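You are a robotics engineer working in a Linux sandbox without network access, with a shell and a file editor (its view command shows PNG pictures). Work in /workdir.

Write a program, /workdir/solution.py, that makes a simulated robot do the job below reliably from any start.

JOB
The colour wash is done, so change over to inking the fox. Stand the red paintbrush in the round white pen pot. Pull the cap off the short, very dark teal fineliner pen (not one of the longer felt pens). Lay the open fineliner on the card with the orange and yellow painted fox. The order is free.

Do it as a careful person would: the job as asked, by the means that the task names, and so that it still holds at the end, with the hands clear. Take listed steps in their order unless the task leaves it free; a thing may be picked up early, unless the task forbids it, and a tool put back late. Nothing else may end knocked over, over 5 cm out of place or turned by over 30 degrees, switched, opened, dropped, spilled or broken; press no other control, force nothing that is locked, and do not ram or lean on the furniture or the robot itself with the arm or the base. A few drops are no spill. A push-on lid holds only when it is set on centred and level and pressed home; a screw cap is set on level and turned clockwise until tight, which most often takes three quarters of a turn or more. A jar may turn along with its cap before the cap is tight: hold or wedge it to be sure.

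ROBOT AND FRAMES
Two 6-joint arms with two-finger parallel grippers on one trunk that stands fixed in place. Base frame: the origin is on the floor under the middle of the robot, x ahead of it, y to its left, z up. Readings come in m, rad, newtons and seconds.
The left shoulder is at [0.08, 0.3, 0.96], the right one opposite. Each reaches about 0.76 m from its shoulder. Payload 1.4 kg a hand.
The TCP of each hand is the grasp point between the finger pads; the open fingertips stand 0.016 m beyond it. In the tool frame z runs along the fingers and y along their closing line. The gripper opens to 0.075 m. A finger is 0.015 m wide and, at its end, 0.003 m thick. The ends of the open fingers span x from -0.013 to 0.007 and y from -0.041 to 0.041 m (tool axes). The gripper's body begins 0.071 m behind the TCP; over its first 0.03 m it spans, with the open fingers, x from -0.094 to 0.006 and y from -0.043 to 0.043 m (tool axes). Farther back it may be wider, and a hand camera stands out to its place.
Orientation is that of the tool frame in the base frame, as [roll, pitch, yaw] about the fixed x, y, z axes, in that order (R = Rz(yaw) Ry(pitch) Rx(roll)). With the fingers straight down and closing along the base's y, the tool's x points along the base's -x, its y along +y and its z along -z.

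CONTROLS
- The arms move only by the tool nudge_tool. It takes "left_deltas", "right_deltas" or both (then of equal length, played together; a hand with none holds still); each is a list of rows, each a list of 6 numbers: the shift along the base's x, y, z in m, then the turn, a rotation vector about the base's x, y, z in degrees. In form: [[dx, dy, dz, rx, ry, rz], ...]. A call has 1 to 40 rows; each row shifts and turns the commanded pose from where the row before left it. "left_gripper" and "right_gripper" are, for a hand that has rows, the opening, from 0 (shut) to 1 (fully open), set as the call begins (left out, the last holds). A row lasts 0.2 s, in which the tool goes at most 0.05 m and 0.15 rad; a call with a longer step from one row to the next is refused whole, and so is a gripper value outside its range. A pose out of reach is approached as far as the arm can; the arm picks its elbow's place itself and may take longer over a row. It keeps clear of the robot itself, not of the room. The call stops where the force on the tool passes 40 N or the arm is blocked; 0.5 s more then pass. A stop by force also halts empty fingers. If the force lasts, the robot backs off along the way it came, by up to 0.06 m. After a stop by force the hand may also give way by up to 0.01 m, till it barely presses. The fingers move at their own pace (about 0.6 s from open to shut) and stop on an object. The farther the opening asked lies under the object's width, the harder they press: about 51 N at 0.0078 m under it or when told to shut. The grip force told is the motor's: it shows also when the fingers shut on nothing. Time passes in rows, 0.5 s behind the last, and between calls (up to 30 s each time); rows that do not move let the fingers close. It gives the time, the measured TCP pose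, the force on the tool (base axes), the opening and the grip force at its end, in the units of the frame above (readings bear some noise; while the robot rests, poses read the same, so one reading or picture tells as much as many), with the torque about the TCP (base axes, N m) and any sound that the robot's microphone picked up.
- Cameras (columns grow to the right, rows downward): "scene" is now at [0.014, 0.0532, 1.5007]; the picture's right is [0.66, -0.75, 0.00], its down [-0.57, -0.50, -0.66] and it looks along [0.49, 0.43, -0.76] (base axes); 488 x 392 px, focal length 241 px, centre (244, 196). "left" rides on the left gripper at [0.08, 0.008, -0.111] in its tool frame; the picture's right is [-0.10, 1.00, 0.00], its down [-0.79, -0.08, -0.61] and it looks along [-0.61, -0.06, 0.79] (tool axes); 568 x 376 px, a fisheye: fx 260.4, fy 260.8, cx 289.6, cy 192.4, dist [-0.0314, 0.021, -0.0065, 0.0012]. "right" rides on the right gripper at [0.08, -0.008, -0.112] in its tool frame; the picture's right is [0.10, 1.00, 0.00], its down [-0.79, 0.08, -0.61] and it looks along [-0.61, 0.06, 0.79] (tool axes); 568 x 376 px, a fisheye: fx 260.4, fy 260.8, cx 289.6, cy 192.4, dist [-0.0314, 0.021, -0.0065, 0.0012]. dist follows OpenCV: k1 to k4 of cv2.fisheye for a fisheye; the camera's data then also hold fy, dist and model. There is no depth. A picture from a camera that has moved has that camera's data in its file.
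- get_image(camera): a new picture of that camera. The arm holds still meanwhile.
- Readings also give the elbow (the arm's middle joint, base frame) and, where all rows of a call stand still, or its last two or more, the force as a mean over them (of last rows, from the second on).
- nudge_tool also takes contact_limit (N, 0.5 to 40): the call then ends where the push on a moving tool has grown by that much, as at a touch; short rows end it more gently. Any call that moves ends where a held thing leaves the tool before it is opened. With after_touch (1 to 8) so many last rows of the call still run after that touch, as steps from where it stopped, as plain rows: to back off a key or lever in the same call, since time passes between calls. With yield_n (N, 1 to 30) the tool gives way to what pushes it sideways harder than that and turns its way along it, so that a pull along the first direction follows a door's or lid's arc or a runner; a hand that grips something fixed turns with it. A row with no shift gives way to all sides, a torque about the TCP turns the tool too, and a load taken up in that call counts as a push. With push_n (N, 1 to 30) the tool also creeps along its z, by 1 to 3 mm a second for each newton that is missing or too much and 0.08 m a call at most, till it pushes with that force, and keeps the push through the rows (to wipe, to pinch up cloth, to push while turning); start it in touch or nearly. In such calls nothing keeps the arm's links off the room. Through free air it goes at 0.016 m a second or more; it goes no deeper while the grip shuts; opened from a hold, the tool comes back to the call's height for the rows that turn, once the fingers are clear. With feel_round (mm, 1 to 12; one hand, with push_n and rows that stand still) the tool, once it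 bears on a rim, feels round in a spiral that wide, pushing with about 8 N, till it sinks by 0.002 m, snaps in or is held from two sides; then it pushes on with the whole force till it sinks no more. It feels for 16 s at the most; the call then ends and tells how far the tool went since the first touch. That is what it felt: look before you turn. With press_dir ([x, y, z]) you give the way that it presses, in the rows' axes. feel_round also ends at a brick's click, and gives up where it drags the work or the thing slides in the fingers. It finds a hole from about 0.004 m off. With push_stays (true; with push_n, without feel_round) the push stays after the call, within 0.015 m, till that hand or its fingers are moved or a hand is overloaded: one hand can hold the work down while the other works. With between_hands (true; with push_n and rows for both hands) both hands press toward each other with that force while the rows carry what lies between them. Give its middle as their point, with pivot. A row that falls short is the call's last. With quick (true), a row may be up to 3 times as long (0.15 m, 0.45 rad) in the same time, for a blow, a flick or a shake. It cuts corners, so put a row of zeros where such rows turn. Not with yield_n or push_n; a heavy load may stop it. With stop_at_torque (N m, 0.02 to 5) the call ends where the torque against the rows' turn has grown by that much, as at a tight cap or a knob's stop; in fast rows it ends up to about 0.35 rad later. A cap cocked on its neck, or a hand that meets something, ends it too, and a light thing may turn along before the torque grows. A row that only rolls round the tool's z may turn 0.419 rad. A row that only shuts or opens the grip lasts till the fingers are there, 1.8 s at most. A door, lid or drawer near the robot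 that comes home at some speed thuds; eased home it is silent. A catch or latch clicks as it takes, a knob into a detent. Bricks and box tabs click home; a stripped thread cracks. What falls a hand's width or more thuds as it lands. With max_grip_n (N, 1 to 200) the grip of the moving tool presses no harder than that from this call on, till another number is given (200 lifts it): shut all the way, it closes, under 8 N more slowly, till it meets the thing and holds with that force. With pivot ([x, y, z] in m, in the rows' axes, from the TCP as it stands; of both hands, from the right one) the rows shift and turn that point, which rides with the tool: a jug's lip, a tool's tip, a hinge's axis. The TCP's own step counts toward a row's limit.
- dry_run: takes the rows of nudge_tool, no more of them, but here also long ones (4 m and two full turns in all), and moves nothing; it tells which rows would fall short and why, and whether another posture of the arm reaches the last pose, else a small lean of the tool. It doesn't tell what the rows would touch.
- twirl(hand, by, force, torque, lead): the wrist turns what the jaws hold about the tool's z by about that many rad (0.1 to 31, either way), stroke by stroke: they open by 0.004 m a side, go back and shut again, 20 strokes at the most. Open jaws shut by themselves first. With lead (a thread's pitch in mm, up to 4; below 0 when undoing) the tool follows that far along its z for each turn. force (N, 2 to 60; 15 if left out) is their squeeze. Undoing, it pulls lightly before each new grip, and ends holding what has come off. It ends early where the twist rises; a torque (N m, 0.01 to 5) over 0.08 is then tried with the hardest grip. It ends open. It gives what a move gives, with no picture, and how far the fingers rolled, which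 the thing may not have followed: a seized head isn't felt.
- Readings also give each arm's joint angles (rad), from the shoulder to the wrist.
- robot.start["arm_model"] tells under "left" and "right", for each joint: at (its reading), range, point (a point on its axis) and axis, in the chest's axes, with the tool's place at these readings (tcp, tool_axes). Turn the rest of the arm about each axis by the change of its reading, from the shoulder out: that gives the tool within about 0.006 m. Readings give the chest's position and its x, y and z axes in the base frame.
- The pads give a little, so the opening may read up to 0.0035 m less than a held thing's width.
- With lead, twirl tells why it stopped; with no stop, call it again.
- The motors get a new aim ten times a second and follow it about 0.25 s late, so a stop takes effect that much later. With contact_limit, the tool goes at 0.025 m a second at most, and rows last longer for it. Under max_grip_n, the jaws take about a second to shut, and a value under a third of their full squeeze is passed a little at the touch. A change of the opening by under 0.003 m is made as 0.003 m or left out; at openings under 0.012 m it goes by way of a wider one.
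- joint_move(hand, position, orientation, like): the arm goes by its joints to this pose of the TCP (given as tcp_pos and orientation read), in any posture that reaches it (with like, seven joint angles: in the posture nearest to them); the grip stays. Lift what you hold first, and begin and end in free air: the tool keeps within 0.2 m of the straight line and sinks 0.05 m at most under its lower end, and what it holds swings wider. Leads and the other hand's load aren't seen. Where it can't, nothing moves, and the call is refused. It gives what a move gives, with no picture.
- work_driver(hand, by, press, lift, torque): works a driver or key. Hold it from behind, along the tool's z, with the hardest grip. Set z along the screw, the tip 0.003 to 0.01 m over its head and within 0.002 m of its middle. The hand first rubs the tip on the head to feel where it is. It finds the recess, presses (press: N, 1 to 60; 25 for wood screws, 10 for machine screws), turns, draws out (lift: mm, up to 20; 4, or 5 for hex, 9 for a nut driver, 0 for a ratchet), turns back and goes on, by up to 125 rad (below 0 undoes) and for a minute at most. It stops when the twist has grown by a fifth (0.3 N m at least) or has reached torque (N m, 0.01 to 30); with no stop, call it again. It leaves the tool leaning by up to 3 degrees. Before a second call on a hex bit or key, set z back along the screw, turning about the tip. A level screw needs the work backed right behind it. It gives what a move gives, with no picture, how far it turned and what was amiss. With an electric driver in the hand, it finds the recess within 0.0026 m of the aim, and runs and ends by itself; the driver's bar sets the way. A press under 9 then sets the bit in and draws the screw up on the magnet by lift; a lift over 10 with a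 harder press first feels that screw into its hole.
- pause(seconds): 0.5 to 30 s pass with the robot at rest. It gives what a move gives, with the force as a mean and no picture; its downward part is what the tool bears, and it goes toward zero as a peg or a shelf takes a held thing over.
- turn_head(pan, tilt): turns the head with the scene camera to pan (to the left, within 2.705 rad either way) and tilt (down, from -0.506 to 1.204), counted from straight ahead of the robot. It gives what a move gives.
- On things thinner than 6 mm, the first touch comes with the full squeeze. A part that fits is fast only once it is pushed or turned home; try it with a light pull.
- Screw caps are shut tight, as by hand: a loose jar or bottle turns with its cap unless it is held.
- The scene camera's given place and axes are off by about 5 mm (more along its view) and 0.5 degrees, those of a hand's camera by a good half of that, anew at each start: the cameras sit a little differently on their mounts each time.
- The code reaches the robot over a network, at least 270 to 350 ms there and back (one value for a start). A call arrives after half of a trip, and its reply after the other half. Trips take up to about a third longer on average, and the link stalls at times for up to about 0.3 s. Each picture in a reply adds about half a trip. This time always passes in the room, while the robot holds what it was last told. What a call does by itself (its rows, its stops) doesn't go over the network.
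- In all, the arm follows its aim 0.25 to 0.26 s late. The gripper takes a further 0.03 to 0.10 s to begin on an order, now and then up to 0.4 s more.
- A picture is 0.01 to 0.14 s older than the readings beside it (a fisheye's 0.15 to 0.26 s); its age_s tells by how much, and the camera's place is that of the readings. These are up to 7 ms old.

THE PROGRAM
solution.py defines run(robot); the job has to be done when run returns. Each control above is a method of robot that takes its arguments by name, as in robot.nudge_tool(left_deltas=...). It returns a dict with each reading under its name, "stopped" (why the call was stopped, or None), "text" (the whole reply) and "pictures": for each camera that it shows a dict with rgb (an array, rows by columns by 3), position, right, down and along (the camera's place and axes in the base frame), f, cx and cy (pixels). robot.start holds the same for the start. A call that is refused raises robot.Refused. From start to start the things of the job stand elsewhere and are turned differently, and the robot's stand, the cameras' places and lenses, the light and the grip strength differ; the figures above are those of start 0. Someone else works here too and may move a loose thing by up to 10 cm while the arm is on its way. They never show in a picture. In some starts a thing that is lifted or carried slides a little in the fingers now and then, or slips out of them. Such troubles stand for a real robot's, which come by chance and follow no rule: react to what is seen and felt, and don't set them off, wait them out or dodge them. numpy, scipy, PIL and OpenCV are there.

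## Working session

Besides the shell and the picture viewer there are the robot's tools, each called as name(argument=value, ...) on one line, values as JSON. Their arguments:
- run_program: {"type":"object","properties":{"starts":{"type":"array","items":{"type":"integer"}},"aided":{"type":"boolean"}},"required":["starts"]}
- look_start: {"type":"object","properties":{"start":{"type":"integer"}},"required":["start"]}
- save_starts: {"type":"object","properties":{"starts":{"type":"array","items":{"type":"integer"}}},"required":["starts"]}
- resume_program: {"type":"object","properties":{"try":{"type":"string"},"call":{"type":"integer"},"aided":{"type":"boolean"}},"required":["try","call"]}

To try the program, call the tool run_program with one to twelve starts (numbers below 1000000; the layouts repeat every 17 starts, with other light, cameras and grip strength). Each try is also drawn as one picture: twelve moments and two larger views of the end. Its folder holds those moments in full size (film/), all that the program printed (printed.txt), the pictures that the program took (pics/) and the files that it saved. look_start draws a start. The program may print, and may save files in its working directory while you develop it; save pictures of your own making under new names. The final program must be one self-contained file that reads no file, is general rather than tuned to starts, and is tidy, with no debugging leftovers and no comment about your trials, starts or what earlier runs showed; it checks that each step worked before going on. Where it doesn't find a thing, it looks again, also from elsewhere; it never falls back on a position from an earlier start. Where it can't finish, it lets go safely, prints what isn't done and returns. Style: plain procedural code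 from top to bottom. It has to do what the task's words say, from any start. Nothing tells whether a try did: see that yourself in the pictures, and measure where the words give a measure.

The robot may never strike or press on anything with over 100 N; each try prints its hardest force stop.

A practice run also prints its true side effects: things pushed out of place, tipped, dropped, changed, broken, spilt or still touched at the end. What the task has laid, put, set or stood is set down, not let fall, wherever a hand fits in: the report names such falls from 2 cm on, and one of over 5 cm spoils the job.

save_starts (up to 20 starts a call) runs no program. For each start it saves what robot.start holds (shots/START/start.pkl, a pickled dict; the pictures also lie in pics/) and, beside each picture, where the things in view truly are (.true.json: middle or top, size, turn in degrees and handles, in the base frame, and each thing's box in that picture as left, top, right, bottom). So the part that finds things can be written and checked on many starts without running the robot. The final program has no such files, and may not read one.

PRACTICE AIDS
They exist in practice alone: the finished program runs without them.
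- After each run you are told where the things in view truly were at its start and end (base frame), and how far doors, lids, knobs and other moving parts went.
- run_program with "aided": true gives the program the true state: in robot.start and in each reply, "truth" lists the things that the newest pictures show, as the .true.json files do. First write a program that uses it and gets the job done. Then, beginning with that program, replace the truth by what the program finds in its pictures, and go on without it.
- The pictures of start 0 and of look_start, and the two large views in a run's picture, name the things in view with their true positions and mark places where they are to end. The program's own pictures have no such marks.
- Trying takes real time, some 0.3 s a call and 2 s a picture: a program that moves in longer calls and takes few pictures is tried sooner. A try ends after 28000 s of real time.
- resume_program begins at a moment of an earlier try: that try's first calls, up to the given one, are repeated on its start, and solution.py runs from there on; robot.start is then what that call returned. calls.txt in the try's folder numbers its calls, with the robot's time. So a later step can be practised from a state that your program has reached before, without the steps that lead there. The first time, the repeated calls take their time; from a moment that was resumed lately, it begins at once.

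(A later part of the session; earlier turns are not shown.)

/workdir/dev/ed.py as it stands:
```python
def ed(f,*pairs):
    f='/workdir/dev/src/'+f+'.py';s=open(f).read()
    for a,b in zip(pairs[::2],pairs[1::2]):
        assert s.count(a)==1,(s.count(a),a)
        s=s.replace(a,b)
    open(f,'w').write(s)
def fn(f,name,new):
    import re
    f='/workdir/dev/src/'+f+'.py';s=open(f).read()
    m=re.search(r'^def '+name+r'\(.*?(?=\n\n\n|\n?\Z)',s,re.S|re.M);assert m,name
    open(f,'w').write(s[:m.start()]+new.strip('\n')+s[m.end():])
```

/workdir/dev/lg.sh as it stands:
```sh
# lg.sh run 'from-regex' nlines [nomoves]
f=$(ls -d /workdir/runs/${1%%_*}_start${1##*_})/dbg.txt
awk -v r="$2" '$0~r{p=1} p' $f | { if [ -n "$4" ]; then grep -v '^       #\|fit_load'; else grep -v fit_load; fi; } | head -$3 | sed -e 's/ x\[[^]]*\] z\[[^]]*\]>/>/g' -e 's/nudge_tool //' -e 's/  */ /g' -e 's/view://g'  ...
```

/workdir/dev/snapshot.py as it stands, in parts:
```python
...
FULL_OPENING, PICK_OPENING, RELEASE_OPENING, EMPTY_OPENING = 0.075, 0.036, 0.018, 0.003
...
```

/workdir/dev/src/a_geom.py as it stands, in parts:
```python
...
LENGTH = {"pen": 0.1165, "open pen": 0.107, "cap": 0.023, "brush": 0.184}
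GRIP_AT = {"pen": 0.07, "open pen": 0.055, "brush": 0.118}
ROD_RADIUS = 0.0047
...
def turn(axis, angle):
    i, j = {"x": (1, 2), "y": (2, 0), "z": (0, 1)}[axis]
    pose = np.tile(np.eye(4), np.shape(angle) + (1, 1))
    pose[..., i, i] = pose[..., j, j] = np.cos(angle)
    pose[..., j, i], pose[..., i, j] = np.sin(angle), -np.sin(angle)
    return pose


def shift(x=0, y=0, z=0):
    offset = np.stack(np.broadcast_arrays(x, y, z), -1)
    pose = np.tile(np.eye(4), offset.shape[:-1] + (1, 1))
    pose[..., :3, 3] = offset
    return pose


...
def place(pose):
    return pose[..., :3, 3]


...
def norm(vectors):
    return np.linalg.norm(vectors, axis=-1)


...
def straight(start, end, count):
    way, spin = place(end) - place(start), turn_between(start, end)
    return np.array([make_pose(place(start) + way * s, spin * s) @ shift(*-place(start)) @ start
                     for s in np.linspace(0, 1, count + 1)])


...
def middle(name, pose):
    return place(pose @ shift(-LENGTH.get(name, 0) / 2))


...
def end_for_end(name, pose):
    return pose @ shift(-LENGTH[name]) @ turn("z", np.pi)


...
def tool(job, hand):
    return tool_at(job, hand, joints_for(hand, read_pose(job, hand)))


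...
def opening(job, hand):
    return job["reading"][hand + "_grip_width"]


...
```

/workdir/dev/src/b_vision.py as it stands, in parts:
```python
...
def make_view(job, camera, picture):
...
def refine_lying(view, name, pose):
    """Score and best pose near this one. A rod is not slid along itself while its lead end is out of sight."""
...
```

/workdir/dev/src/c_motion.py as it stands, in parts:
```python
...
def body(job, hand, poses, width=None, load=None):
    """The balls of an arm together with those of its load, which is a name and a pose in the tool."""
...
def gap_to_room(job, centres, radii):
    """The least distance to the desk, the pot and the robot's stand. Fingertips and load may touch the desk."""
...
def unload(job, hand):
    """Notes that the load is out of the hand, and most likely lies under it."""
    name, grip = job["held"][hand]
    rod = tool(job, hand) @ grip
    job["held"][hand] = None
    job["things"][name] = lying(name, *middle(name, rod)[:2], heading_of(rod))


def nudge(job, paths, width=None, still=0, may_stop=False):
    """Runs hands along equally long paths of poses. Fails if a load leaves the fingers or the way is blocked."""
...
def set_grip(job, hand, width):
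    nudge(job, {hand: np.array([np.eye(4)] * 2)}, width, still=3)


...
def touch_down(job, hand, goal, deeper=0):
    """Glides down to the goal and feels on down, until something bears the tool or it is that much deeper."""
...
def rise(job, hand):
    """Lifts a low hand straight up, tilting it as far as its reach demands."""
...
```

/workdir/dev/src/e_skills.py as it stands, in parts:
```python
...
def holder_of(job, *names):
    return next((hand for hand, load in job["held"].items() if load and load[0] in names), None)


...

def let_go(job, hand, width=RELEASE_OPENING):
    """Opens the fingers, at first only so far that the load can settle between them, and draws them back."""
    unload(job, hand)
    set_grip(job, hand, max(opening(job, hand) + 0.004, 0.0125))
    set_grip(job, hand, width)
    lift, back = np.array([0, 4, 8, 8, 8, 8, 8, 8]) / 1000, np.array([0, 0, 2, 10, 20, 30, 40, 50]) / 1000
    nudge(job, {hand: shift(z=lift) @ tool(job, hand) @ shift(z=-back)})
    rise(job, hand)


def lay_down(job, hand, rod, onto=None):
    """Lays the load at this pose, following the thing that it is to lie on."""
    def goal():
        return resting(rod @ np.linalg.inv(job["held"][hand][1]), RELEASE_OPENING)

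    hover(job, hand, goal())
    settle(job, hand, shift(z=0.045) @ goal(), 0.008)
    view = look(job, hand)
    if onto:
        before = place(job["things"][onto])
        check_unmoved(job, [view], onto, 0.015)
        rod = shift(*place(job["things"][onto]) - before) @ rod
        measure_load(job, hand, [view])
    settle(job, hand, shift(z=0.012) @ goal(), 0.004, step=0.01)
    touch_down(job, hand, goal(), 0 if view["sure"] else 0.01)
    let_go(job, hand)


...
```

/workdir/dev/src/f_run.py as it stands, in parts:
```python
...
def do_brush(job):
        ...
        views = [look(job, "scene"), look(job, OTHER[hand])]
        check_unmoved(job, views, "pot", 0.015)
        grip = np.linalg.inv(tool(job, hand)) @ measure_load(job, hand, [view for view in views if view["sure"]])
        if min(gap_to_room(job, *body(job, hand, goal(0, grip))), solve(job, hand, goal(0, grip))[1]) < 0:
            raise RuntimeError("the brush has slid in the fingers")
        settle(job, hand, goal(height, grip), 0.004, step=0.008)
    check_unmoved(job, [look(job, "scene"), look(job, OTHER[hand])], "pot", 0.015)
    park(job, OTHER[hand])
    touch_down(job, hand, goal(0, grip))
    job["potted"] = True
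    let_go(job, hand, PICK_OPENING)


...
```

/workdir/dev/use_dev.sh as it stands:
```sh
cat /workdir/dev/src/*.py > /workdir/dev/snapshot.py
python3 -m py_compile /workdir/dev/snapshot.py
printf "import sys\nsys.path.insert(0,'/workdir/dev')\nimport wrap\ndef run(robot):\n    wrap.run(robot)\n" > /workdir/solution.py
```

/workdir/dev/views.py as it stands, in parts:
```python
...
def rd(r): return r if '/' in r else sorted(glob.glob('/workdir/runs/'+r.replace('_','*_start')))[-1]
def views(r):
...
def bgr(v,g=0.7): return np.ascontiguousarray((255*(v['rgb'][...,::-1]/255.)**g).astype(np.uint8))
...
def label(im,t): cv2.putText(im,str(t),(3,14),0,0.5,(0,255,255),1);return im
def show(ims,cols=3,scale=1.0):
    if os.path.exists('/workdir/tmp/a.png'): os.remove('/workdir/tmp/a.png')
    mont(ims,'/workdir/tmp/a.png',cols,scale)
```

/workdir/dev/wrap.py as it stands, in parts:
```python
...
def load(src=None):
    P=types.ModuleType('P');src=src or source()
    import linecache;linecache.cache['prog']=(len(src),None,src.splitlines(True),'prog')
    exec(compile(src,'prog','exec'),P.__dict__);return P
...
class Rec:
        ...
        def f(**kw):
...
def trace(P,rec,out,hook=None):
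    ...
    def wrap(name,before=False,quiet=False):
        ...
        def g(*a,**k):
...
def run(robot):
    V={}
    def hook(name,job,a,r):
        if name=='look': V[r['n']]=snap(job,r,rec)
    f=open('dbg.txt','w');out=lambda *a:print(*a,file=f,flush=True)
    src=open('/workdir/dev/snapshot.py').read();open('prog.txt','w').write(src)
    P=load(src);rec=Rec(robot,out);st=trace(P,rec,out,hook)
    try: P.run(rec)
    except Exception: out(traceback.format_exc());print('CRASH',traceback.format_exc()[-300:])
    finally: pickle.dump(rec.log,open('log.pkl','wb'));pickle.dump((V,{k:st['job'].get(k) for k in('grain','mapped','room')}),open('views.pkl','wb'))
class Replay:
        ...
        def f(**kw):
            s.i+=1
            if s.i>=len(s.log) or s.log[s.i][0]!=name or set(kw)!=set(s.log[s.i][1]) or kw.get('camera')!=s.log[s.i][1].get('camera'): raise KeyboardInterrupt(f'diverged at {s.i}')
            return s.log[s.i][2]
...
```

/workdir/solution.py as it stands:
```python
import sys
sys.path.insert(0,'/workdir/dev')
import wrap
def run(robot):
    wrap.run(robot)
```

```bash
cd /workdir/dev && cat src/*.py > good011.py; for r in 63 67; do sh lg.sh 011_$r 'plan_in_pot  (left|right)' 28 | grep -v "look scene" | cut -c1-150; done; grep -c UNSURE ../runs/011*/dbg.txt | tr '\n' ' '; grep -H TEXT ../runs/011*/dbg.txt | grep -v "heard: pop" | sed -e 's/  */ /g' -e 's/F\[.*TEXT//' | cut -c1-250
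```

```text
 plan_in_pot right (brush, <[0.1191 0. 0.0104]>) -> (0.521, <[0.4625 0.0212 0.765 ]>) q[ 0.67 1. 2.18 -1.43 0.01 -0.05] 
 #98 t203 r n28 d[ 97 153 120] p[0.4764 0.0339 1.0434] F[-3. -3. 1.] w6.9 
 look right -> #99 UNSURE off[-2.5 -1.1 -3.2] at <[0.4699 0.0295 1.0344]> 
 #100 t209 l n20 d[ 181 -353 -62] p[0.3538 0.1158 0.9537] F[1. 1. 3.] w35.7 g36 
 look left -> #101 sure off[-17.1 4.6 -0.7] at <[0.3403 0.1142 0.9585]> 
 look left -> #103 sure off[-16.8 4.5 -0.7] at <[0.3401 0.1141 0.9584]> 
 spot (scene, left) pot -> True [0.4707 0.0263] h0 scores [0.96, 0.85] 
 measure_load right (scene, left) -> <[0.4603 0.0238 0.9148]> mid [0.473 0.0335 1.0054] 
 #104 t213 r n7 d[ 4 -1 -40] p[0.4832 0.0341 1.0027] F[-0. -0. 2.] w6.9 
 look left -> #106 sure off[-16.2 4.5 -0.5] at <[0.3402 0.1142 0.9581]> 
 spot (scene, left) pot -> True [0.4707 0.0262] h0 scores [0.98, 0.83] 
 measure_load right (scene, left) -> <[0.467 0.0227 0.8751]> mid [0.4798 0.0334 0.9655] 
 #107 t218 r n10 d[ -3 -2 -70] p[0.4811 0.0322 0.9326] F[-0. -0. 3.] w6.9 
 look left -> #109 sure off[-16.2 4.3 -0.4] at <[0.34 0.1142 0.9579]> 
 spot (scene, left) pot -> True [0.4708 0.0269] h0 scores [0.95, 0.77] 
 #110 t224 l n20 d[-184 355 62] p[0.1702 0.4695 1.0119] F[-1. -1. -2.] w35.7 
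 #111 t227 r n12 d[ -1 1 -40] p[0.4815 0.034 0.8926] F[1. 0. 3.] w6.9 
 #112 t228 r n2 d[ 0 0 -3] p[0.4821 0.0341 0.8922] F[-1. 0. 2.] w6.9 
 #113 t230 r n2 d[ 0 0 -3] p[0.4827 0.0348 0.8918] F[ 0. -0. 3.] w6.9 
 LET_GO right 0.036
 #114 t231 r n4 d[0 0 0] p[0.4828 0.0346 0.8917] F[-1. -0. 3.] w12.9 g13 
 #115 t233 r n4 d[0 0 0] p[0.4824 0.0345 0.8893] F[-0. -1. 2.] w36.0 g36 
 #116 t235 r n7 d[-37 -32 17] p[0.4431 0.0013 0.8919] F[ 2. 3. -1.] w36.0 
 #117 t238 r n7 d[ 0 0 86] p[0.4434 0.0006 0.9767] F[ 1. 1. -2.] w36.0 
CHECK_BRUSH 
 plan_in_pot right (brush, <[ 0.1154 0. -0.0119]>) -> (1.038, <[0.2766 0.1773 0.765 ]>) q[ 1.09 0.92 2.15 -1.24 0.29 -0.05] 
 #103 t212 r n22 d[-120 179 116] p[0.2659 0.2049 1.0343] F[ 3. 4. -0.] w7.0 
 look right -> #104 UNSURE off[14.4 2.1 -2.4] at <[0.283 0.1999 1.0174]> 
 #105 t217 l n14 d[ 15 -234 36] p[0.1883 0.2327 1.0499] F[2. 2. 2.] w35.5 g36 
 look left -> #106 sure off[-3. 8. -0.4] at <[0.1858 0.2373 1.0525]> 
 look left -> #108 sure off[-2.9 7.7 -1. ] at <[0.1857 0.2372 1.0524]> 
 spot (scene, left) pot -> True [0.2808 0.1902] h0 scores [0.77, 1.03] 
 measure_load right (scene, left) -> <[0.2795 0.1825 0.8997]> mid [0.2851 0.2085 0.9878] 
 #109 t221 r n5 d[ -2 -6 -25] p[0.2603 0.1978 1.0218] F[-1. -0. 2.] w7.0 
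 #110 t223 r n3 d[ 3 0 -12] p[0.2616 0.1989 1.0083] F[-1. -1. 2.] w7.0 
 look left -> #112 sure off[-2.9 7.8 -1.1] at <[0.1855 0.2372 1.0523]> 
 spot (scene, left) pot -> True [0.2808 0.1902] h0 scores [0.67, 0.93] 
 measure_load right (scene, left) -> <[0.2747 0.1773 0.875 ]> mid [0.2789 0.2031 0.9632] 
 #113 t227 r n10 d[ 4 -1 -70] p[0.2667 0.1978 0.9398] F[ 0. -1. 2.] w7.0 
 look left -> #115 sure off[-2.9 7.4 -1.3] at <[0.1855 0.2369 1.0522]> 
 spot (scene, left) pot -> True [0.281 0.1906] h0 scores [0.79, 0.93] 
 #116 t233 l n14 d[-18 238 -35] p[0.1651 0.4693 1.0105] F[ 1. -0. -1.] w35.5 
 #117 t236 r n12 d[ -1 1 -42] p[0.2668 0.1994 0.9008] F[-1. -1. 3.] w7.0 
 #118 t237 r n3 d[ 0 0 -5] p[0.267 0.1999 0.9003] F[-1. -0. 3.] w7.0 
 #119 t239 r n3 d[ 0 0 -5] p[0.267 0.2007 0.8994] F[-1. -2. 3.] w7.0 
 #120 t240 r n3 d[ 0 0 -4] p[0.2674 0.202 0.8989] F[-2. -3. 4.] w7.0 
 #121 t241 r n2 d[ 0 0 -4] p[0.2667 0.2026 0.8984] F[-1. -2. 4.] w7.0 
 LET_GO right 0.036
 #122 t243 r n4 d[0 0 0] p[0.2661 0.2012 0.8855] F[-1. -1. 1.] w13.0 g13 
 #123 t245 r n4 d[0 0 0] p[0.2663 0.2009 0.885 ] F[-1. -1. 1.] w36.0 g36 
../runs/011_start15/dbg.txt:1 ../runs/011_start63/dbg.txt:1 ../runs/011_start64/dbg.txt:1 ../runs/011_start65/dbg.txt:1 ../runs/011_start66/dbg.txt:1 ../runs/011_start67/dbg.txt:1 ../runs/011_start68/dbg.txt:1 ../runs/011_start69/dbg.txt:1 
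```

```bash
cd /workdir/dev && python3 - <<'E'
from views import *
P=wrap.load();ims=[]
for r,n0,ns in (('011_63',109,(113,115,116)),('011_67',115,(121,123,124))):
    d=rd(r);V=views(d);L=pickle.load(open(d+'/log.pkl','rb'));j=V[n0]['job'];pot=j['things']['pot']
    for n in range(n0,len(L)):
        x=L[n][2]
        if 't' in x and 'left_tcp_pos' in x: j['reading']=x
        pics=x.get('pictures') or {}
        if 'scene' in pics:
            v=P.make_view(j,'scene',pics['scene']);s,p=P.refine_lying(v,'pot',pot);print(r,n,list(pics),f'{s:.2f}',np.round(P.place(p-pot)[:2]*1000))
        if n in ns and 'right' in pics: ims.append(label(bgr(pics['right']),n))
if ims: show(ims,3,0.8)
E
```

```text
011_63 119 ['scene'] 0.89 [0. 0.]
011_63 123 ['scene'] 0.90 [-0.  0.]
011_67 127 ['scene'] 0.87 [-4. -9.]
011_67 131 ['scene'] 0.88 [-4. -9.]
```

```bash
cd /workdir/dev && grep -B1 "spot.* pot" ../runs/011_start63/dbg.txt | grep -v '^--' | sed -e 's/  */ /g' | paste - - | sed -e 's/ off.*spot/ spot/' | cut -c1-130; sh lg.sh 011_63 'PICK_UP  brush' 22 | tail -19| cut -c1-150
```

```text
 look scene -> #16 	 spot (view:left, view:scene) pot -> True [0.4796 0.0267] h0 scores [1.01, 0.97] 
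 look scene -> #50 	 spot (view:right, view:scene) pot -> True [0.4784 0.0271] h0 scores [0.89, 0.99] 
 look scene -> #63 	 spot (view:left, view:scene) pot -> True [0.4783 0.0267] h0 scores [0.0, 0.96] 
 look scene -> #78 	 spot (view:scene) pot [0.4708 0.0264 0.76 ] -> True [0.4708 0.0264] h0 scores [0.93] 
 look scene -> #85 	 spot (view:right, view:scene) pot -> True [0.4698 0.0274] h0 scores [0.99, 0.89] 
 look left -> #103 sure spot (view:scene, view:left) pot -> True [0.4707 0.0263] h0 scores [0.96, 0.85] 
 look left -> #106 sure spot (view:scene, view:left) pot -> True [0.4707 0.0262] h0 scores [0.98, 0.83] 
 look left -> #109 sure spot (view:scene, view:left) pot -> True [0.4708 0.0269] h0 scores [0.95, 0.77] 
 look scene -> #119 	 spot (view:scene) pot [0.4707 0.0264 0.76 ] -> True [0.4707 0.0264] h0 scores [0.89] 
 #83 t176 r n21 d[ 213 355 -107] p[ 0.3842 -0.1155 0.9077] F[-4. -2. -1.] w35.7 g36 
 look right -> #84 sure off[-3. -0.2 -2.2] at <[ 0.3741 -0.118 0.9058]> 
 look scene -> #85 
 spot (right, scene) pot -> True [0.4698 0.0274] h0 scores [0.99, 0.89] 
 #86 t179 r n6 d[ 0 -2 -90] p[ 0.3849 -0.1161 0.8196] F[-1. 0. 1.] w35.7 
 look right -> #87 sure off[-2.2 -1.1 -2.9] at <[ 0.3753 -0.1195 0.8182]> 
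 spot (right) brush -> True [ 0.3485 -0.1199] h180 scores [1.08] 
 #88 t182 r n7 d[ -1 -1 -30] p[ 0.3847 -0.1166 0.7888] F[-1. -0. 2.] w35.7 
 look right -> #89 sure off[-2.5 -1.1 -3.2] at <[ 0.3749 -0.1198 0.788 ]> 
 spot (right) brush -> True [ 0.3485 -0.1198] h180 scores [1.09] 
 #90 t184 r n3 d[ 0 0 -12] p[ 0.3853 -0.1165 0.7769] F[-1. 1. 1.] w35.7 
 #91 t186 r n4 d[0 0 0] p[ 0.3853 -0.1163 0.7766] F[-0. 0. 2.] w17.7 g18 
 #92 t187 r n2 d[-1 -1 -2] p[ 0.3854 -0.1163 0.7764] F[1. 0. 4.] w17.7 
 #93 t189 r n3 d[ 0 0 -5] p[ 0.3853 -0.1162 0.7761] F[0. 1. 6.] w17.7 
 #94 t190 r n3 d[ 0 0 -5] p[ 0.3851 -0.1158 0.7759] F[1. 0. 7.] w17.7 
 #95 t192 r n4 d[0 0 0] p[ 0.3854 -0.1165 0.7759] F[1. 1. 8.] w6.9 g0 
 #96 t194 r n4 d[ 0 0 30] p[ 0.3777 -0.1208 0.7828] F[-0. 1. -2.] w6.9 
 #97 t196 r n10 d[ 0 0 128] p[ 0.3816 -0.1193 0.9103] F[ 1. 1. -2.] w6.9 
 plan_in_pot right (brush, <[0.1191 0. 0.0104]>) -> (0.521, <[0.4625 0.0212 0.765 ]>) q[ 0.67 1. 2.18 -1.43 0.01 -0.05] 
```

```bash
cd /workdir/dev && sh lg.sh 011_63 'plan_on_card  left' 30 | cut -c1-150; cat > t13.py <<'E'
from views import *
P=wrap.load()
def potgap(j,h):
    c,r=P.body(j,h,P.tool(j,h));a=P.norm(c[:,:2]-P.place(j['things']['pot'])[:2])-0.04;g=np.hypot(np.maximum(a,0),np.maximum(c[:,2]-0.858,0))-r;return g.min()*1000,g.argmin()-len(g)
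for d in sorted(sum([glob.glob(f'/workdir/runs/{a}*') for a in sys.argv[1:]],[])):
    V=views(d);L=pickle.load(open(d+'/log.pkl','rb'));j=None;o=[]
    for n,(name,kw,x) in enumerate(L):
        if n in V: j=V[n]['job']
        if j and name=='nudge_tool' and 'pot' in j['things']:
            j['reading']=x
            for h in P.SIDE:
                if h+'_deltas' in kw and potgap(j,h)[0]<15: o.append('#%d%s %.0f(%d)'%(n,h[0],*potgap(j,h)))
    print(d[14:],*o[:12])
E
python3 t13.py 011
```

```text
 plan_on_card left (open pen, <[ 0.0494 0. -0.0252]>) -> (4.086, <[0.6556 0.0352 0.7647]>) q[-0.27 1.59 0.23 0.76 -0.36 -1.05] 
 #61 t115 l n12 d[191 -80 -35] p[0.7117 0.0788 0.9055] F[-15. 5. -0.] w8.7 
 look left -> #62 sure off[-20.6 5.2 -1.4] at <[0.6967 0.0809 0.9062]> [1.3s]
 look scene -> #63 
 spot (left, scene) pot -> True [0.4783 0.0267] h0 scores [0.0, 0.96] 
 #64 t120 l n6 d[ -3 -6 -81] p[0.7085 0.0748 0.8236] F[-7. 3. 2.] w8.7 
 look left -> #65 sure off[-20.1 4.5 2.4] at <[0.6942 0.0778 0.8273]> 
 spot (left) card -> True [0.7174 0.0673] h-2 scores [0.96] 
 measure_load left (left) -> <[0.6563 0.0367 0.8172]> mid [0.6975 0.0709 0.8183] 
 #66 t123 l n5 d[ 0 -3 -35] p[0.7079 0.0699 0.7871] F[-7. 3. 1.] w8.7 
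 #67 t124 l n4 d[ 1 2 -11] p[0.7103 0.0689 0.7805] F[-5. 2. 2.] w8.7 
 #68 t126 l n3 d[ 0 0 -5] p[0.7099 0.0695 0.7739] F[-4. 1. 2.] w8.7 
 LET_GO left
 #69 t128 l n4 d[0 0 0] p[0.7126 0.0683 0.7764] F[-4. 1. 2.] w12.6 g13 
 #70 t129 l n4 d[0 0 0] p[0.7126 0.0683 0.7761] F[ 1. -1. 2.] w17.7 g18 
 #71 t131 l n7 d[-40 2 38] p[0.6707 0.0756 0.7964] F[ 7. -2. -2.] w17.7 
 #72 t134 l n9 d[ 0 0 111] p[0.6684 0.0752 0.9032] F[ 5. -1. 0.] w17.7 
CHECK_PEN 
 FIND card
 #73 t142 l n35 d[-499 396 112] p[0.1723 0.4684 1.029 ] F[2. 1. 2.] w17.7 
 look scene -> #74 
 spot (scene) card [0.7174 0.0682 0.76 ] -> True [0.7174 0.0682] h-1 scores [0.97] 
 #75 t150 l n29 d[ 412 -350 -88] p[0.5796 0.1203 0.9424] F[-7. 2. -2.] w35.7 g36 
 look left -> #76 sure off[-20.3 2.4 1.2] at <[0.5671 0.1191 0.9448]> 
 spot (left) card -> True [0.7174 0.0674] h-2 scores [0.92] 
 spot (left) open pen -> True [0.697 0.0542] h-144 scores [0.61] 
 #77 t157 l n29 d[-410 350 72] p[0.1753 0.4716 1.0141] F[2. 1. 2.] w35.7 
CHECK_BRUSH 
DO_BRUSH 
 FIND pot
011_start15 #124r 9(-54) #125r 8(-53) #126r 8(-53) #127r 8(-53) #128r 9(-54)
011_start63 #71l -11(-14) #115r 15(-54)
011_start64 #67l 14(-14)
011_start65 #120r 13(-53) #121r 13(-53)
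011_start66 #124r 14(-53) #125r 14(-53) #126r 14(-53)
011_start67 #122r 4(-53) #123r 3(-53) #124r 4(-54)
011_start68 #111l 12(-53) #112l 12(-53) #113l 11(-53)
011_start69 #117r 12(-41) #118r 12(-41) #119r 10(-41) #120r 9(-41) #121r 5(-54) #122r 4(-54)
```

```bash
cd /workdir/dev && python3 - <<'E'
from ed import *
fn('e_skills','let_go','''
def let_go(job, hand, width=RELEASE_OPENING):
    """Opens the fingers, at first only so far that the load can settle, and draws them off as far as there is room."""
    inward = (tool(job, hand) @ job["held"][hand][1])[:3, 2]
    unload(job, hand)
    set_grip(job, hand, max(opening(job, hand) + 0.004, 0.0125))
    set_grip(job, hand, width)
    way = shift(*np.outer(-inward, np.linspace(0, 0.025, 5))) @ tool(job, hand)
    free = np.minimum(gap_to_room(job, *body(job, hand, way)), 0.012)
    nudge(job, {hand: np.concatenate([shift(z=[0, 0.006]) @ way[0], shift(z=0.012) @ way[free >= free[0]]])})
    rise(job, hand)
''')
ed('f_run','touch_down(job, hand, goal(0, grip))','touch_down(job, hand, goal(0.004, grip), -0.003)')
ed('a_geom','"brush": 0.118}','"brush": 0.123}')
E
cat > scen.py <<'E'
"""practice disturbances, one queue file per try"""
import os,glob,numpy as np
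def pop():
    for f in sorted(glob.glob('/workdir/dev/queue/*.q')):
        try: os.rename(f,f+'x');return open(f+'x').read().split()
        except OSError: pass
    return []
def install(P,rec,out):
    S=pop()
    if not S: return
    print('SCENARIO',*S);out('SCENARIO',*S)
    def take(k):
        for s in S:
            if s.split(':')[0]==k: S.remove(s);out('INJECT',s);return [float(x) for x in s.split(':')[1:]] or [0]
    def about(name,pose,a):
        m=P.middle(name,pose);return P.shift(a[0],a[1])@P.shift(*m)@P.turn('z',np.radians(a[2]))@P.shift(*-m)
    def patch(name):
        def deco(g):
            f=getattr(P,name);h=lambda *a,**k:g(f,*a,**k);h.__name__=name;setattr(P,name,h)
        return deco
    @patch('pick_up')
    def _(f,job,name,plan):
        k=name.split()[0]
        a=take('move_'+k)
        if a: job['things'][name]=about(name,job['things'][name],a)@job['things'][name]
        if take('flip_'+k): job['things'][name]=P.end_for_end(name,job['things'][name])
        f(job,name,plan)
        a=take('put_'+k)
        if a:
            p=job['things'][name];P.lay_down(job,P.holder_of(job,name),about(name,p,a)@p);job['things'][name]=p;raise RuntimeError('injected put')
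    @patch('lay_down')
    def _(f,job,hand,rod,onto=None):
        a=onto and take('move_card')
        if a: T=about('card',job['things']['card'],a);job['things']['card']=T@job['things']['card'];rod=T@rod
        a=onto and not a and take('miss_card')
        if a: rod=P.shift(a[0],a[1])@rod
        return f(job,hand,rod,onto)
    @patch('travel')
    def _(f,job,hand,goal,width=None):
        L=job['held'][hand]
        if L:
            k=L[0].split()[0];a=take('drop_'+k)
            if a:
                P.rise(job,hand);path=P.straight(P.tool(job,hand),goal,20)[:int(a[0]*20)+2];P.nudge(job,{hand:path});P.set_grip(job,hand,0.02);P.set_grip(job,hand,0)
            a=take('slide_'+k)
            if a: job['held'][hand]=L[0],P.shift(z=P.PINCH)@P.turn('y',np.radians(a[1]))@P.shift(z=-P.PINCH)@L[1]@P.shift(a[0])
            a=k=='brush' and take('move_pot')
            if a: job['things']['pot']=P.shift(*a[:2])@job['things']['pot'];goal=P.shift(*a[:2])@goal
        return f(job,hand,goal,width)
    if take('deaf'):
        g=rec.strip;rec.strip=lambda r:dict(g(r),text=r.get('text','').replace('pop',''))
E
python3 - <<'E'
s=open('wrap.py').read()
s=s.replace("st=trace(P,rec,out,hook)\n    try: P.run","st=trace(P,rec,out,hook)\n    import scen;scen.install(P,rec,out)\n    try: P.run")
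open('wrap.py','w').write(s)
E
cat > q.sh <<'E'
mkdir -p /workdir/dev/queue; rm -f /workdir/dev/queue/*; chmod 777 /workdir/dev/queue; i=10; for s in "$@"; do echo "$s" > /workdir/dev/queue/$i.q; i=$((i+1)); done; sh /workdir/dev/use_dev.sh
E
sh q.sh "move_pen:0.03:0.07:20 move_card:-0.07:-0.03:15 move_brush:0.03:-0.07:-20 move_pot:0.06:0.05" "drop_pen:0.5 drop_open:0.3 drop_brush:0.3" "drop_cap:0.5 drop_brush:0.7 deaf" "flip_pen slide_brush:0.015:15" "put_pen:0:0:80 put_pen:0:0:70 put_brush:0.03:0:-80" "slide_pen:0.012:-15 miss_card:-0.055:0 slide_brush:-0.015:-15"
```

```text
(no output)
```

run_program(starts=[70,71,72,73,74,75], aided=true)

```text
start 70: the program ran to its end; ended at 482 s after 231 calls; force stops 0; side effects: none; picture: runs/012_start70/film.png
truly, at the start (base frame, m): red paintbrush middle [0.308, -0.17, 0.764], turned -90.0 degrees; pen pot middle [0.473, -0.134, 0.809], turned 105.0 degrees; fineliner middle [0.404, 0.12, 0.765], turned -90.0 degrees; painted fox card middle [0.68, 0.02, 0.76], turned -92.0 degrees; pencil middle [0.49, 0.33, 0.764], turned -87.0 degrees; fineliner cap middle [0.355, 0.121, 0.765], turned -90.0 degrees; blank card middle [0.585, -0.3, 0.76], turned -93.0 degrees; pencil sketch card middle [0.59, 0.378, 0.76], turned -86.0 degrees; clear ruler middle [0.612, 0.205, 0.761], turned -60.0 degrees; scarlet pen cap middle [0.646, 0.287, 0.764], turned -157.0 degrees; dark red pen cap middle [0.635, 0.212, 0.764], turned -146.0 degrees; salmon pen cap middle [0.677, 0.243, 0.764], turned -145.0 degrees; scarlet felt pen middle [0.673, 0.223, 0.764], turned -157.0 degrees; orange paint pan middle [0.715, -0.292, 0.766], turned -90.0 degrees; yellow paint pan middle [0.715, -0.33, 0.766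], turned -50.0 degrees; dark red felt pen middle [0.673, 0.154, 0.764], turned -146.0 degrees
truly, at the end (base frame, m): red paintbrush middle [0.492, -0.132, 0.84], turned 18.0 degrees; pen pot middle [0.473, -0.134, 0.809], turned 105.0 degrees; fineliner middle [0.651, 0.017, 0.765], turned 142.0 degrees; painted fox card middle [0.678, 0.02, 0.76], turned -92.0 degrees; pencil middle [0.49, 0.33, 0.764], turned -87.0 degrees
truly, parts that move: spray button slides from 0 (shut) to 5 (open) mm: -0 at the start, -0 to -0 on the way, -0 at the end
SCENARIO put_pen:0:0:80 put_pen:0:0:70 put_brush:0.03:0:-80
A step has failed: injected put.
A step has failed: injected put.
A step has failed: injected put.
Done: pulling the cap off the fineliner.
Done: laying the open fineliner on the fox card.
Done: standing the paintbrush in the pen pot.

start 71: the program ran to its end; ended at 302 s after 141 calls; force stops 0; side effects: none; picture: runs/012_start71/film.png
truly, at the start (base frame, m): red paintbrush middle [0.258, -0.22, 0.764], turned -90.0 degrees; pen pot middle [0.333, -0.066, 0.809], turned -160.0 degrees; fineliner middle [0.354, 0.07, 0.765], turned -90.0 degrees; painted fox card middle [0.63, -0.03, 0.76], turned -92.0 degrees; pencil middle [0.44, 0.28, 0.764], turned -87.0 degrees; pencil sketch card middle [0.54, 0.328, 0.76], turned -86.0 degrees; blank card middle [0.535, -0.35, 0.76], turned -93.0 degrees; scarlet pen cap middle [0.596, 0.237, 0.764], turned -157.0 degrees; clear ruler middle [0.562, 0.155, 0.761], turned -60.0 degrees; dark red pen cap middle [0.585, 0.162, 0.764], turned -146.0 degrees; fineliner cap middle [0.305, 0.071, 0.765], turned -90.0 degrees; salmon pen cap middle [0.627, 0.193, 0.764], turned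 -145.0 degrees; scarlet felt pen middle [0.623, 0.173, 0.764], turned -157.0 degrees; orange paint pan middle [0.665, -0.342, 0.766], turned -90.0 degrees; yellow paint pan middle [0.665, -0.38, 0.766], turned -50.0 degrees; red paint pan middle [0.665, -0.418, 0.766], turned -10.0 degrees
truly, at the end (base frame, m): red paintbrush middle [0.352, -0.061, 0.841], turned -14.0 degrees; pen pot middle [0.333, -0.066, 0.809], turned -160.0 degrees; fineliner middle [0.331, 0.061, 0.765], turned 140.0 degrees; painted fox card middle [0.629, -0.034, 0.76], turned -92.0 degrees; pencil middle [0.44, 0.28, 0.764], turned -87.0 degrees; paper ball middle [0.48, -0.68, 0.775], turned -70.0 degrees
truly, parts that move: spray button slides from 0 (shut) to 5 (open) mm: -0 at the start, -0 to -0 on the way, -0 at the end
SCENARIO flip_pen slide_brush:0.015:15
Done: pulling the cap off the fineliner.
Done: laying the open fineliner on the fox card.
Done: standing the paintbrush in the pen pot.

start 72: the program ran to its end; ended at 437 s after 204 calls; force stops 0; side effects: none; picture: runs/012_start72/film.png
truly, at the start (base frame, m): red paintbrush middle [0.258, -0.07, 0.764], turned -90.0 degrees; pen pot middle [0.324, 0.149, 0.809], turned 158.0 degrees; fineliner middle [0.354, 0.22, 0.765], turned -90.0 degrees; painted fox card middle [0.63, 0.12, 0.76], turned -92.0 degrees; fineliner cap middle [0.305, 0.221, 0.765], turned -90.0 degrees; pencil middle [0.44, 0.43, 0.764], turned -87.0 degrees; clear ruler middle [0.562, 0.305, 0.761], turned -60.0 degrees; blank card middle [0.535, -0.2, 0.76], turned -93.0 degrees; dark red pen cap middle [0.585, 0.312, 0.764], turned -146.0 degrees; scarlet pen cap middle [0.596, 0.387, 0.764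], turned -157.0 degrees; scarlet felt pen middle [0.623, 0.323, 0.764], turned -157.0 degrees; pencil sketch card middle [0.54, 0.478, 0.76], turned -86.0 degrees; salmon pen cap middle [0.627, 0.343, 0.764], turned -145.0 degrees; dark red felt pen middle [0.623, 0.254, 0.764], turned -146.0 degrees; paper ball middle [0.48, -0.53, 0.775], turned -70.0 degrees; red paint pan middle [0.665, -0.268, 0.766], turned -10.0 degrees
truly, at the end (base frame, m): red paintbrush middle [0.331, 0.167, 0.84], turned -30.0 degrees; pen pot middle [0.324, 0.149, 0.809], turned 158.0 degrees; fineliner middle [0.631, 0.122, 0.766], turned 68.0 degrees; painted fox card middle [0.63, 0.121, 0.76], turned -92.0 degrees; pencil middle [0.44, 0.43, 0.764], turned -87.0 degrees; paper ball middle [0.48, -0.53, 0.775], turned -70.0 degrees; pencil sketch card middle [0.54, 0.478, 0.76], turned -86.0 degrees
truly, parts that move: spray button slides from 0 (shut) to 5 (open) mm: -0 at the start, -0 to -0 on the way, -0 at the end; fan rotor turns from 0 (shut) to 360 (open) degrees: 0 at the start, 0 to 0 on the way, 0 at the end
SCENARIO drop_pen:0.5 drop_open:0.3 drop_brush:0.3
A step has failed: the pen has left the fingers.
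A step has failed: the open pen has left the fingers.
A step has failed: the brush has left the fingers.
Done: pulling the cap off the fineliner.
Done: laying the open fineliner on the fox card.
Done: standing the paintbrush in the pen pot.

start 73: the program ran to its end; ended at 370 s after 170 calls; force stops 0; side effects: none; picture: runs/012_start73/film.png
truly, at the start (base frame, m): red paintbrush middle [0.308, -0.27, 0.764], turned -90.0 degrees; pen pot middle [0.338, -0.185, 0.809], turned 29.0 degrees; fineliner middle [0.404, 0.02, 0.765], turned -90.0 degrees; painted fox card middle [0.68, -0.08, 0.76], turned -92.0 degrees; pencil middle [0.49, 0.23, 0.764], turned -87.0 degrees; pencil sketch card middle [0.59, 0.278, 0.76], turned -86.0 degrees; blank card middle [0.585, -0.4, 0.76], turned -93.0 degrees; scarlet pen cap middle [0.646, 0.187, 0.764], turned -157.0 degrees; fineliner cap middle [0.355, 0.021, 0.765], turned -90.0 degrees; clear ruler middle [0.612, 0.105, 0.761], turned -60.0 degrees; dark red pen cap middle [0.635, 0.112, 0.764], turned -146.0 degrees; salmon pen cap middle [0.677, 0.143, 0.764], turned -145.0 degrees; orange paint pan middle [0.715, -0.392, 0.766], turned -90.0 degrees; scarlet felt pen middle [0.673, 0.123, 0.764], turned -157.0 degrees; fan switch middle [0.734, 0.387, 0.788], slid to 0.0 (shut 0.0, open 0.012); yellow paint pan middle [0.715, -0.43, 0.766], turned -50.0 degrees
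truly, at the end (base frame, m): red paintbrush middle [0.347, -0.168, 0.84], turned -37.0 degrees; pen pot middle [0.338, -0.185, 0.809], turned 29.0 degrees; fineliner middle [0.68, -0.093, 0.766], turned -119.0 degrees; painted fox card middle [0.686, -0.081, 0.76], turned -93.0 degrees
truly, parts that move: fan switch slides from 0 (shut) to 12 (open) mm: 0 at the start, 0 to 0 on the way, 0 at the end; fan rotor turns from 0 (shut) to 360 (open) degrees: 0 at the start, 0 to 0 on the way, 0 at the end; spray button slides from 0 (shut) to 5 (open) mm: -0 at the start, -0 to -0 on the way, -0 at the end
SCENARIO slide_pen:0.012:-15 miss_card:-0.055:0 slide_brush:-0.015:-15
Done: pulling the cap off the fineliner.
Done: laying the open fineliner on the fox card.
Done: standing the paintbrush in the pen pot.

start 74: the program ran to its end; ended at 350 s after 163 calls; force stops 0; side effects: none; picture: runs/012_start74/film.png
truly, at the start (base frame, m): red paintbrush middle [0.308, -0.27, 0.764], turned -90.0 degrees; pen pot middle [0.342, -0.118, 0.809], turned -5.0 degrees; fineliner middle [0.404, 0.02, 0.765], turned -90.0 degrees; painted fox card middle [0.68, -0.08, 0.76], turned -92.0 degrees; pencil middle [0.49, 0.23, 0.764], turned -87.0 degrees; pencil sketch card middle [0.59, 0.278, 0.76], turned -86.0 degrees; blank card middle [0.585, -0.4, 0.76], turned -93.0 degrees; scarlet pen cap middle [0.646, 0.187, 0.764], turned -157.0 degrees; fineliner cap middle [0.355, 0.021, 0.765], turned -90.0 degrees; clear ruler middle [0.612, 0.105, 0.761], turned -60.0 degrees; dark red pen cap middle [0.635, 0.112, 0.764], turned -146.0 degrees; salmon pen cap middle [0.677, 0.143, 0.764], turned -145.0 degrees; orange paint pan middle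 [0.715, -0.392, 0.766], turned -90.0 degrees; scarlet felt pen middle [0.673, 0.123, 0.764], turned -157.0 degrees; fan switch middle [0.734, 0.387, 0.788], slid to 0.0 (shut 0.0, open 0.012); yellow paint pan middle [0.715, -0.43, 0.766], turned -50.0 degrees
truly, at the end (base frame, m): red paintbrush middle [0.361, -0.119, 0.84], turned 24.0 degrees; pen pot middle [0.342, -0.118, 0.809], turned -5.0 degrees; fineliner middle [0.676, -0.072, 0.765], turned -102.0 degrees; painted fox card middle [0.681, -0.08, 0.76], turned -92.0 degrees
truly, parts that move: fan switch slides from 0 (shut) to 12 (open) mm: 0 at the start, 0 to 0 on the way, 0 at the end; fan rotor turns from 0 (shut) to 360 (open) degrees: 0 at the start, 0 to 0 on the way, 0 at the end; spray button slides from 0 (shut) to 5 (open) mm: -0 at the start, -0 to -0 on the way, -0 at the end
SCENARIO move_pen:0.03:0.07:20 move_card:-0.07:-0.03:15 move_brush:0.03:-0.07:-20 move_pot:0.06:0.05
A step has failed: the pen lies elsewhere now.
A step has failed: the card lies elsewhere now.
A step has failed: the brush lies elsewhere now.
A step has failed: the pot lies elsewhere now.
Done: pulling the cap off the fineliner.
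Done: laying the open fineliner on the fox card.
Done: standing the paintbrush in the pen pot.

start 75: the program ran to its end; ended at 328 s after 142 calls; force stops 0; side effects: fineliner/cap was dropped, not set down; brush was dropped, not set down; picture: runs/012_start75/film.png
truly, at the start (base frame, m): red paintbrush middle [0.308, -0.17, 0.764], turned -90.0 degrees; pen pot middle [0.355, 0.045, 0.809], turned 100.0 degrees; fineliner middle [0.404, 0.12, 0.765], turned -90.0 degrees; painted fox card middle [0.68, 0.02, 0.76], turned -92.0 degrees; pencil middle [0.49, 0.33, 0.764], turned -87.0 degrees; fineliner cap middle [0.355, 0.121, 0.765], turned -90.0 degrees; blank card middle [0.585, -0.3, 0.76], turned -93.0 degrees; pencil sketch card middle [0.59, 0.378, 0.76], turned -86.0 degrees; clear ruler middle [0.612, 0.205, 0.761], turned -60.0 degrees; scarlet pen cap middle [0.646, 0.287, 0.764], turned -157.0 degrees; dark red pen cap middle [0.635, 0.212, 0.764], turned -146.0 degrees; salmon pen cap middle [0.677, 0.243, 0.764], turned -145.0 degrees; scarlet felt pen middle [0.673, 0.223, 0.764], turned -157.0 degrees; orange paint pan middle [0.715, -0.292, 0.766], turned -90.0 degrees; yellow paint pan middle [0.715, -0.33, 0.766], turned -50.0 degrees; dark red felt pen middle [0.673, 0.154, 0.764], turned -146.0 degrees
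truly, at the end (base frame, m): red paintbrush middle [0.365, 0.061, 0.841], turned 105.0 degrees; pen pot middle [0.355, 0.045, 0.809], turned 100.0 degrees; fineliner middle [0.675, 0.02, 0.766], turned 142.0 degrees; painted fox card middle [0.68, 0.021, 0.76], turned -92.0 degrees; pencil middle [0.49, 0.33, 0.764], turned -87.0 degrees
truly, parts that move: spray button slides from 0 (shut) to 5 (open) mm: -0 at the start, -0 to -0 on the way, -0 at the end
SCENARIO drop_cap:0.5 drop_brush:0.7 deaf
A step has failed: the cap has left the fingers.
A step has failed: the brush has left the fingers.
Done: pulling the cap off the fineliner.
Done: laying the open fineliner on the fox card.
Done: standing the paintbrush in the pen pot.
```

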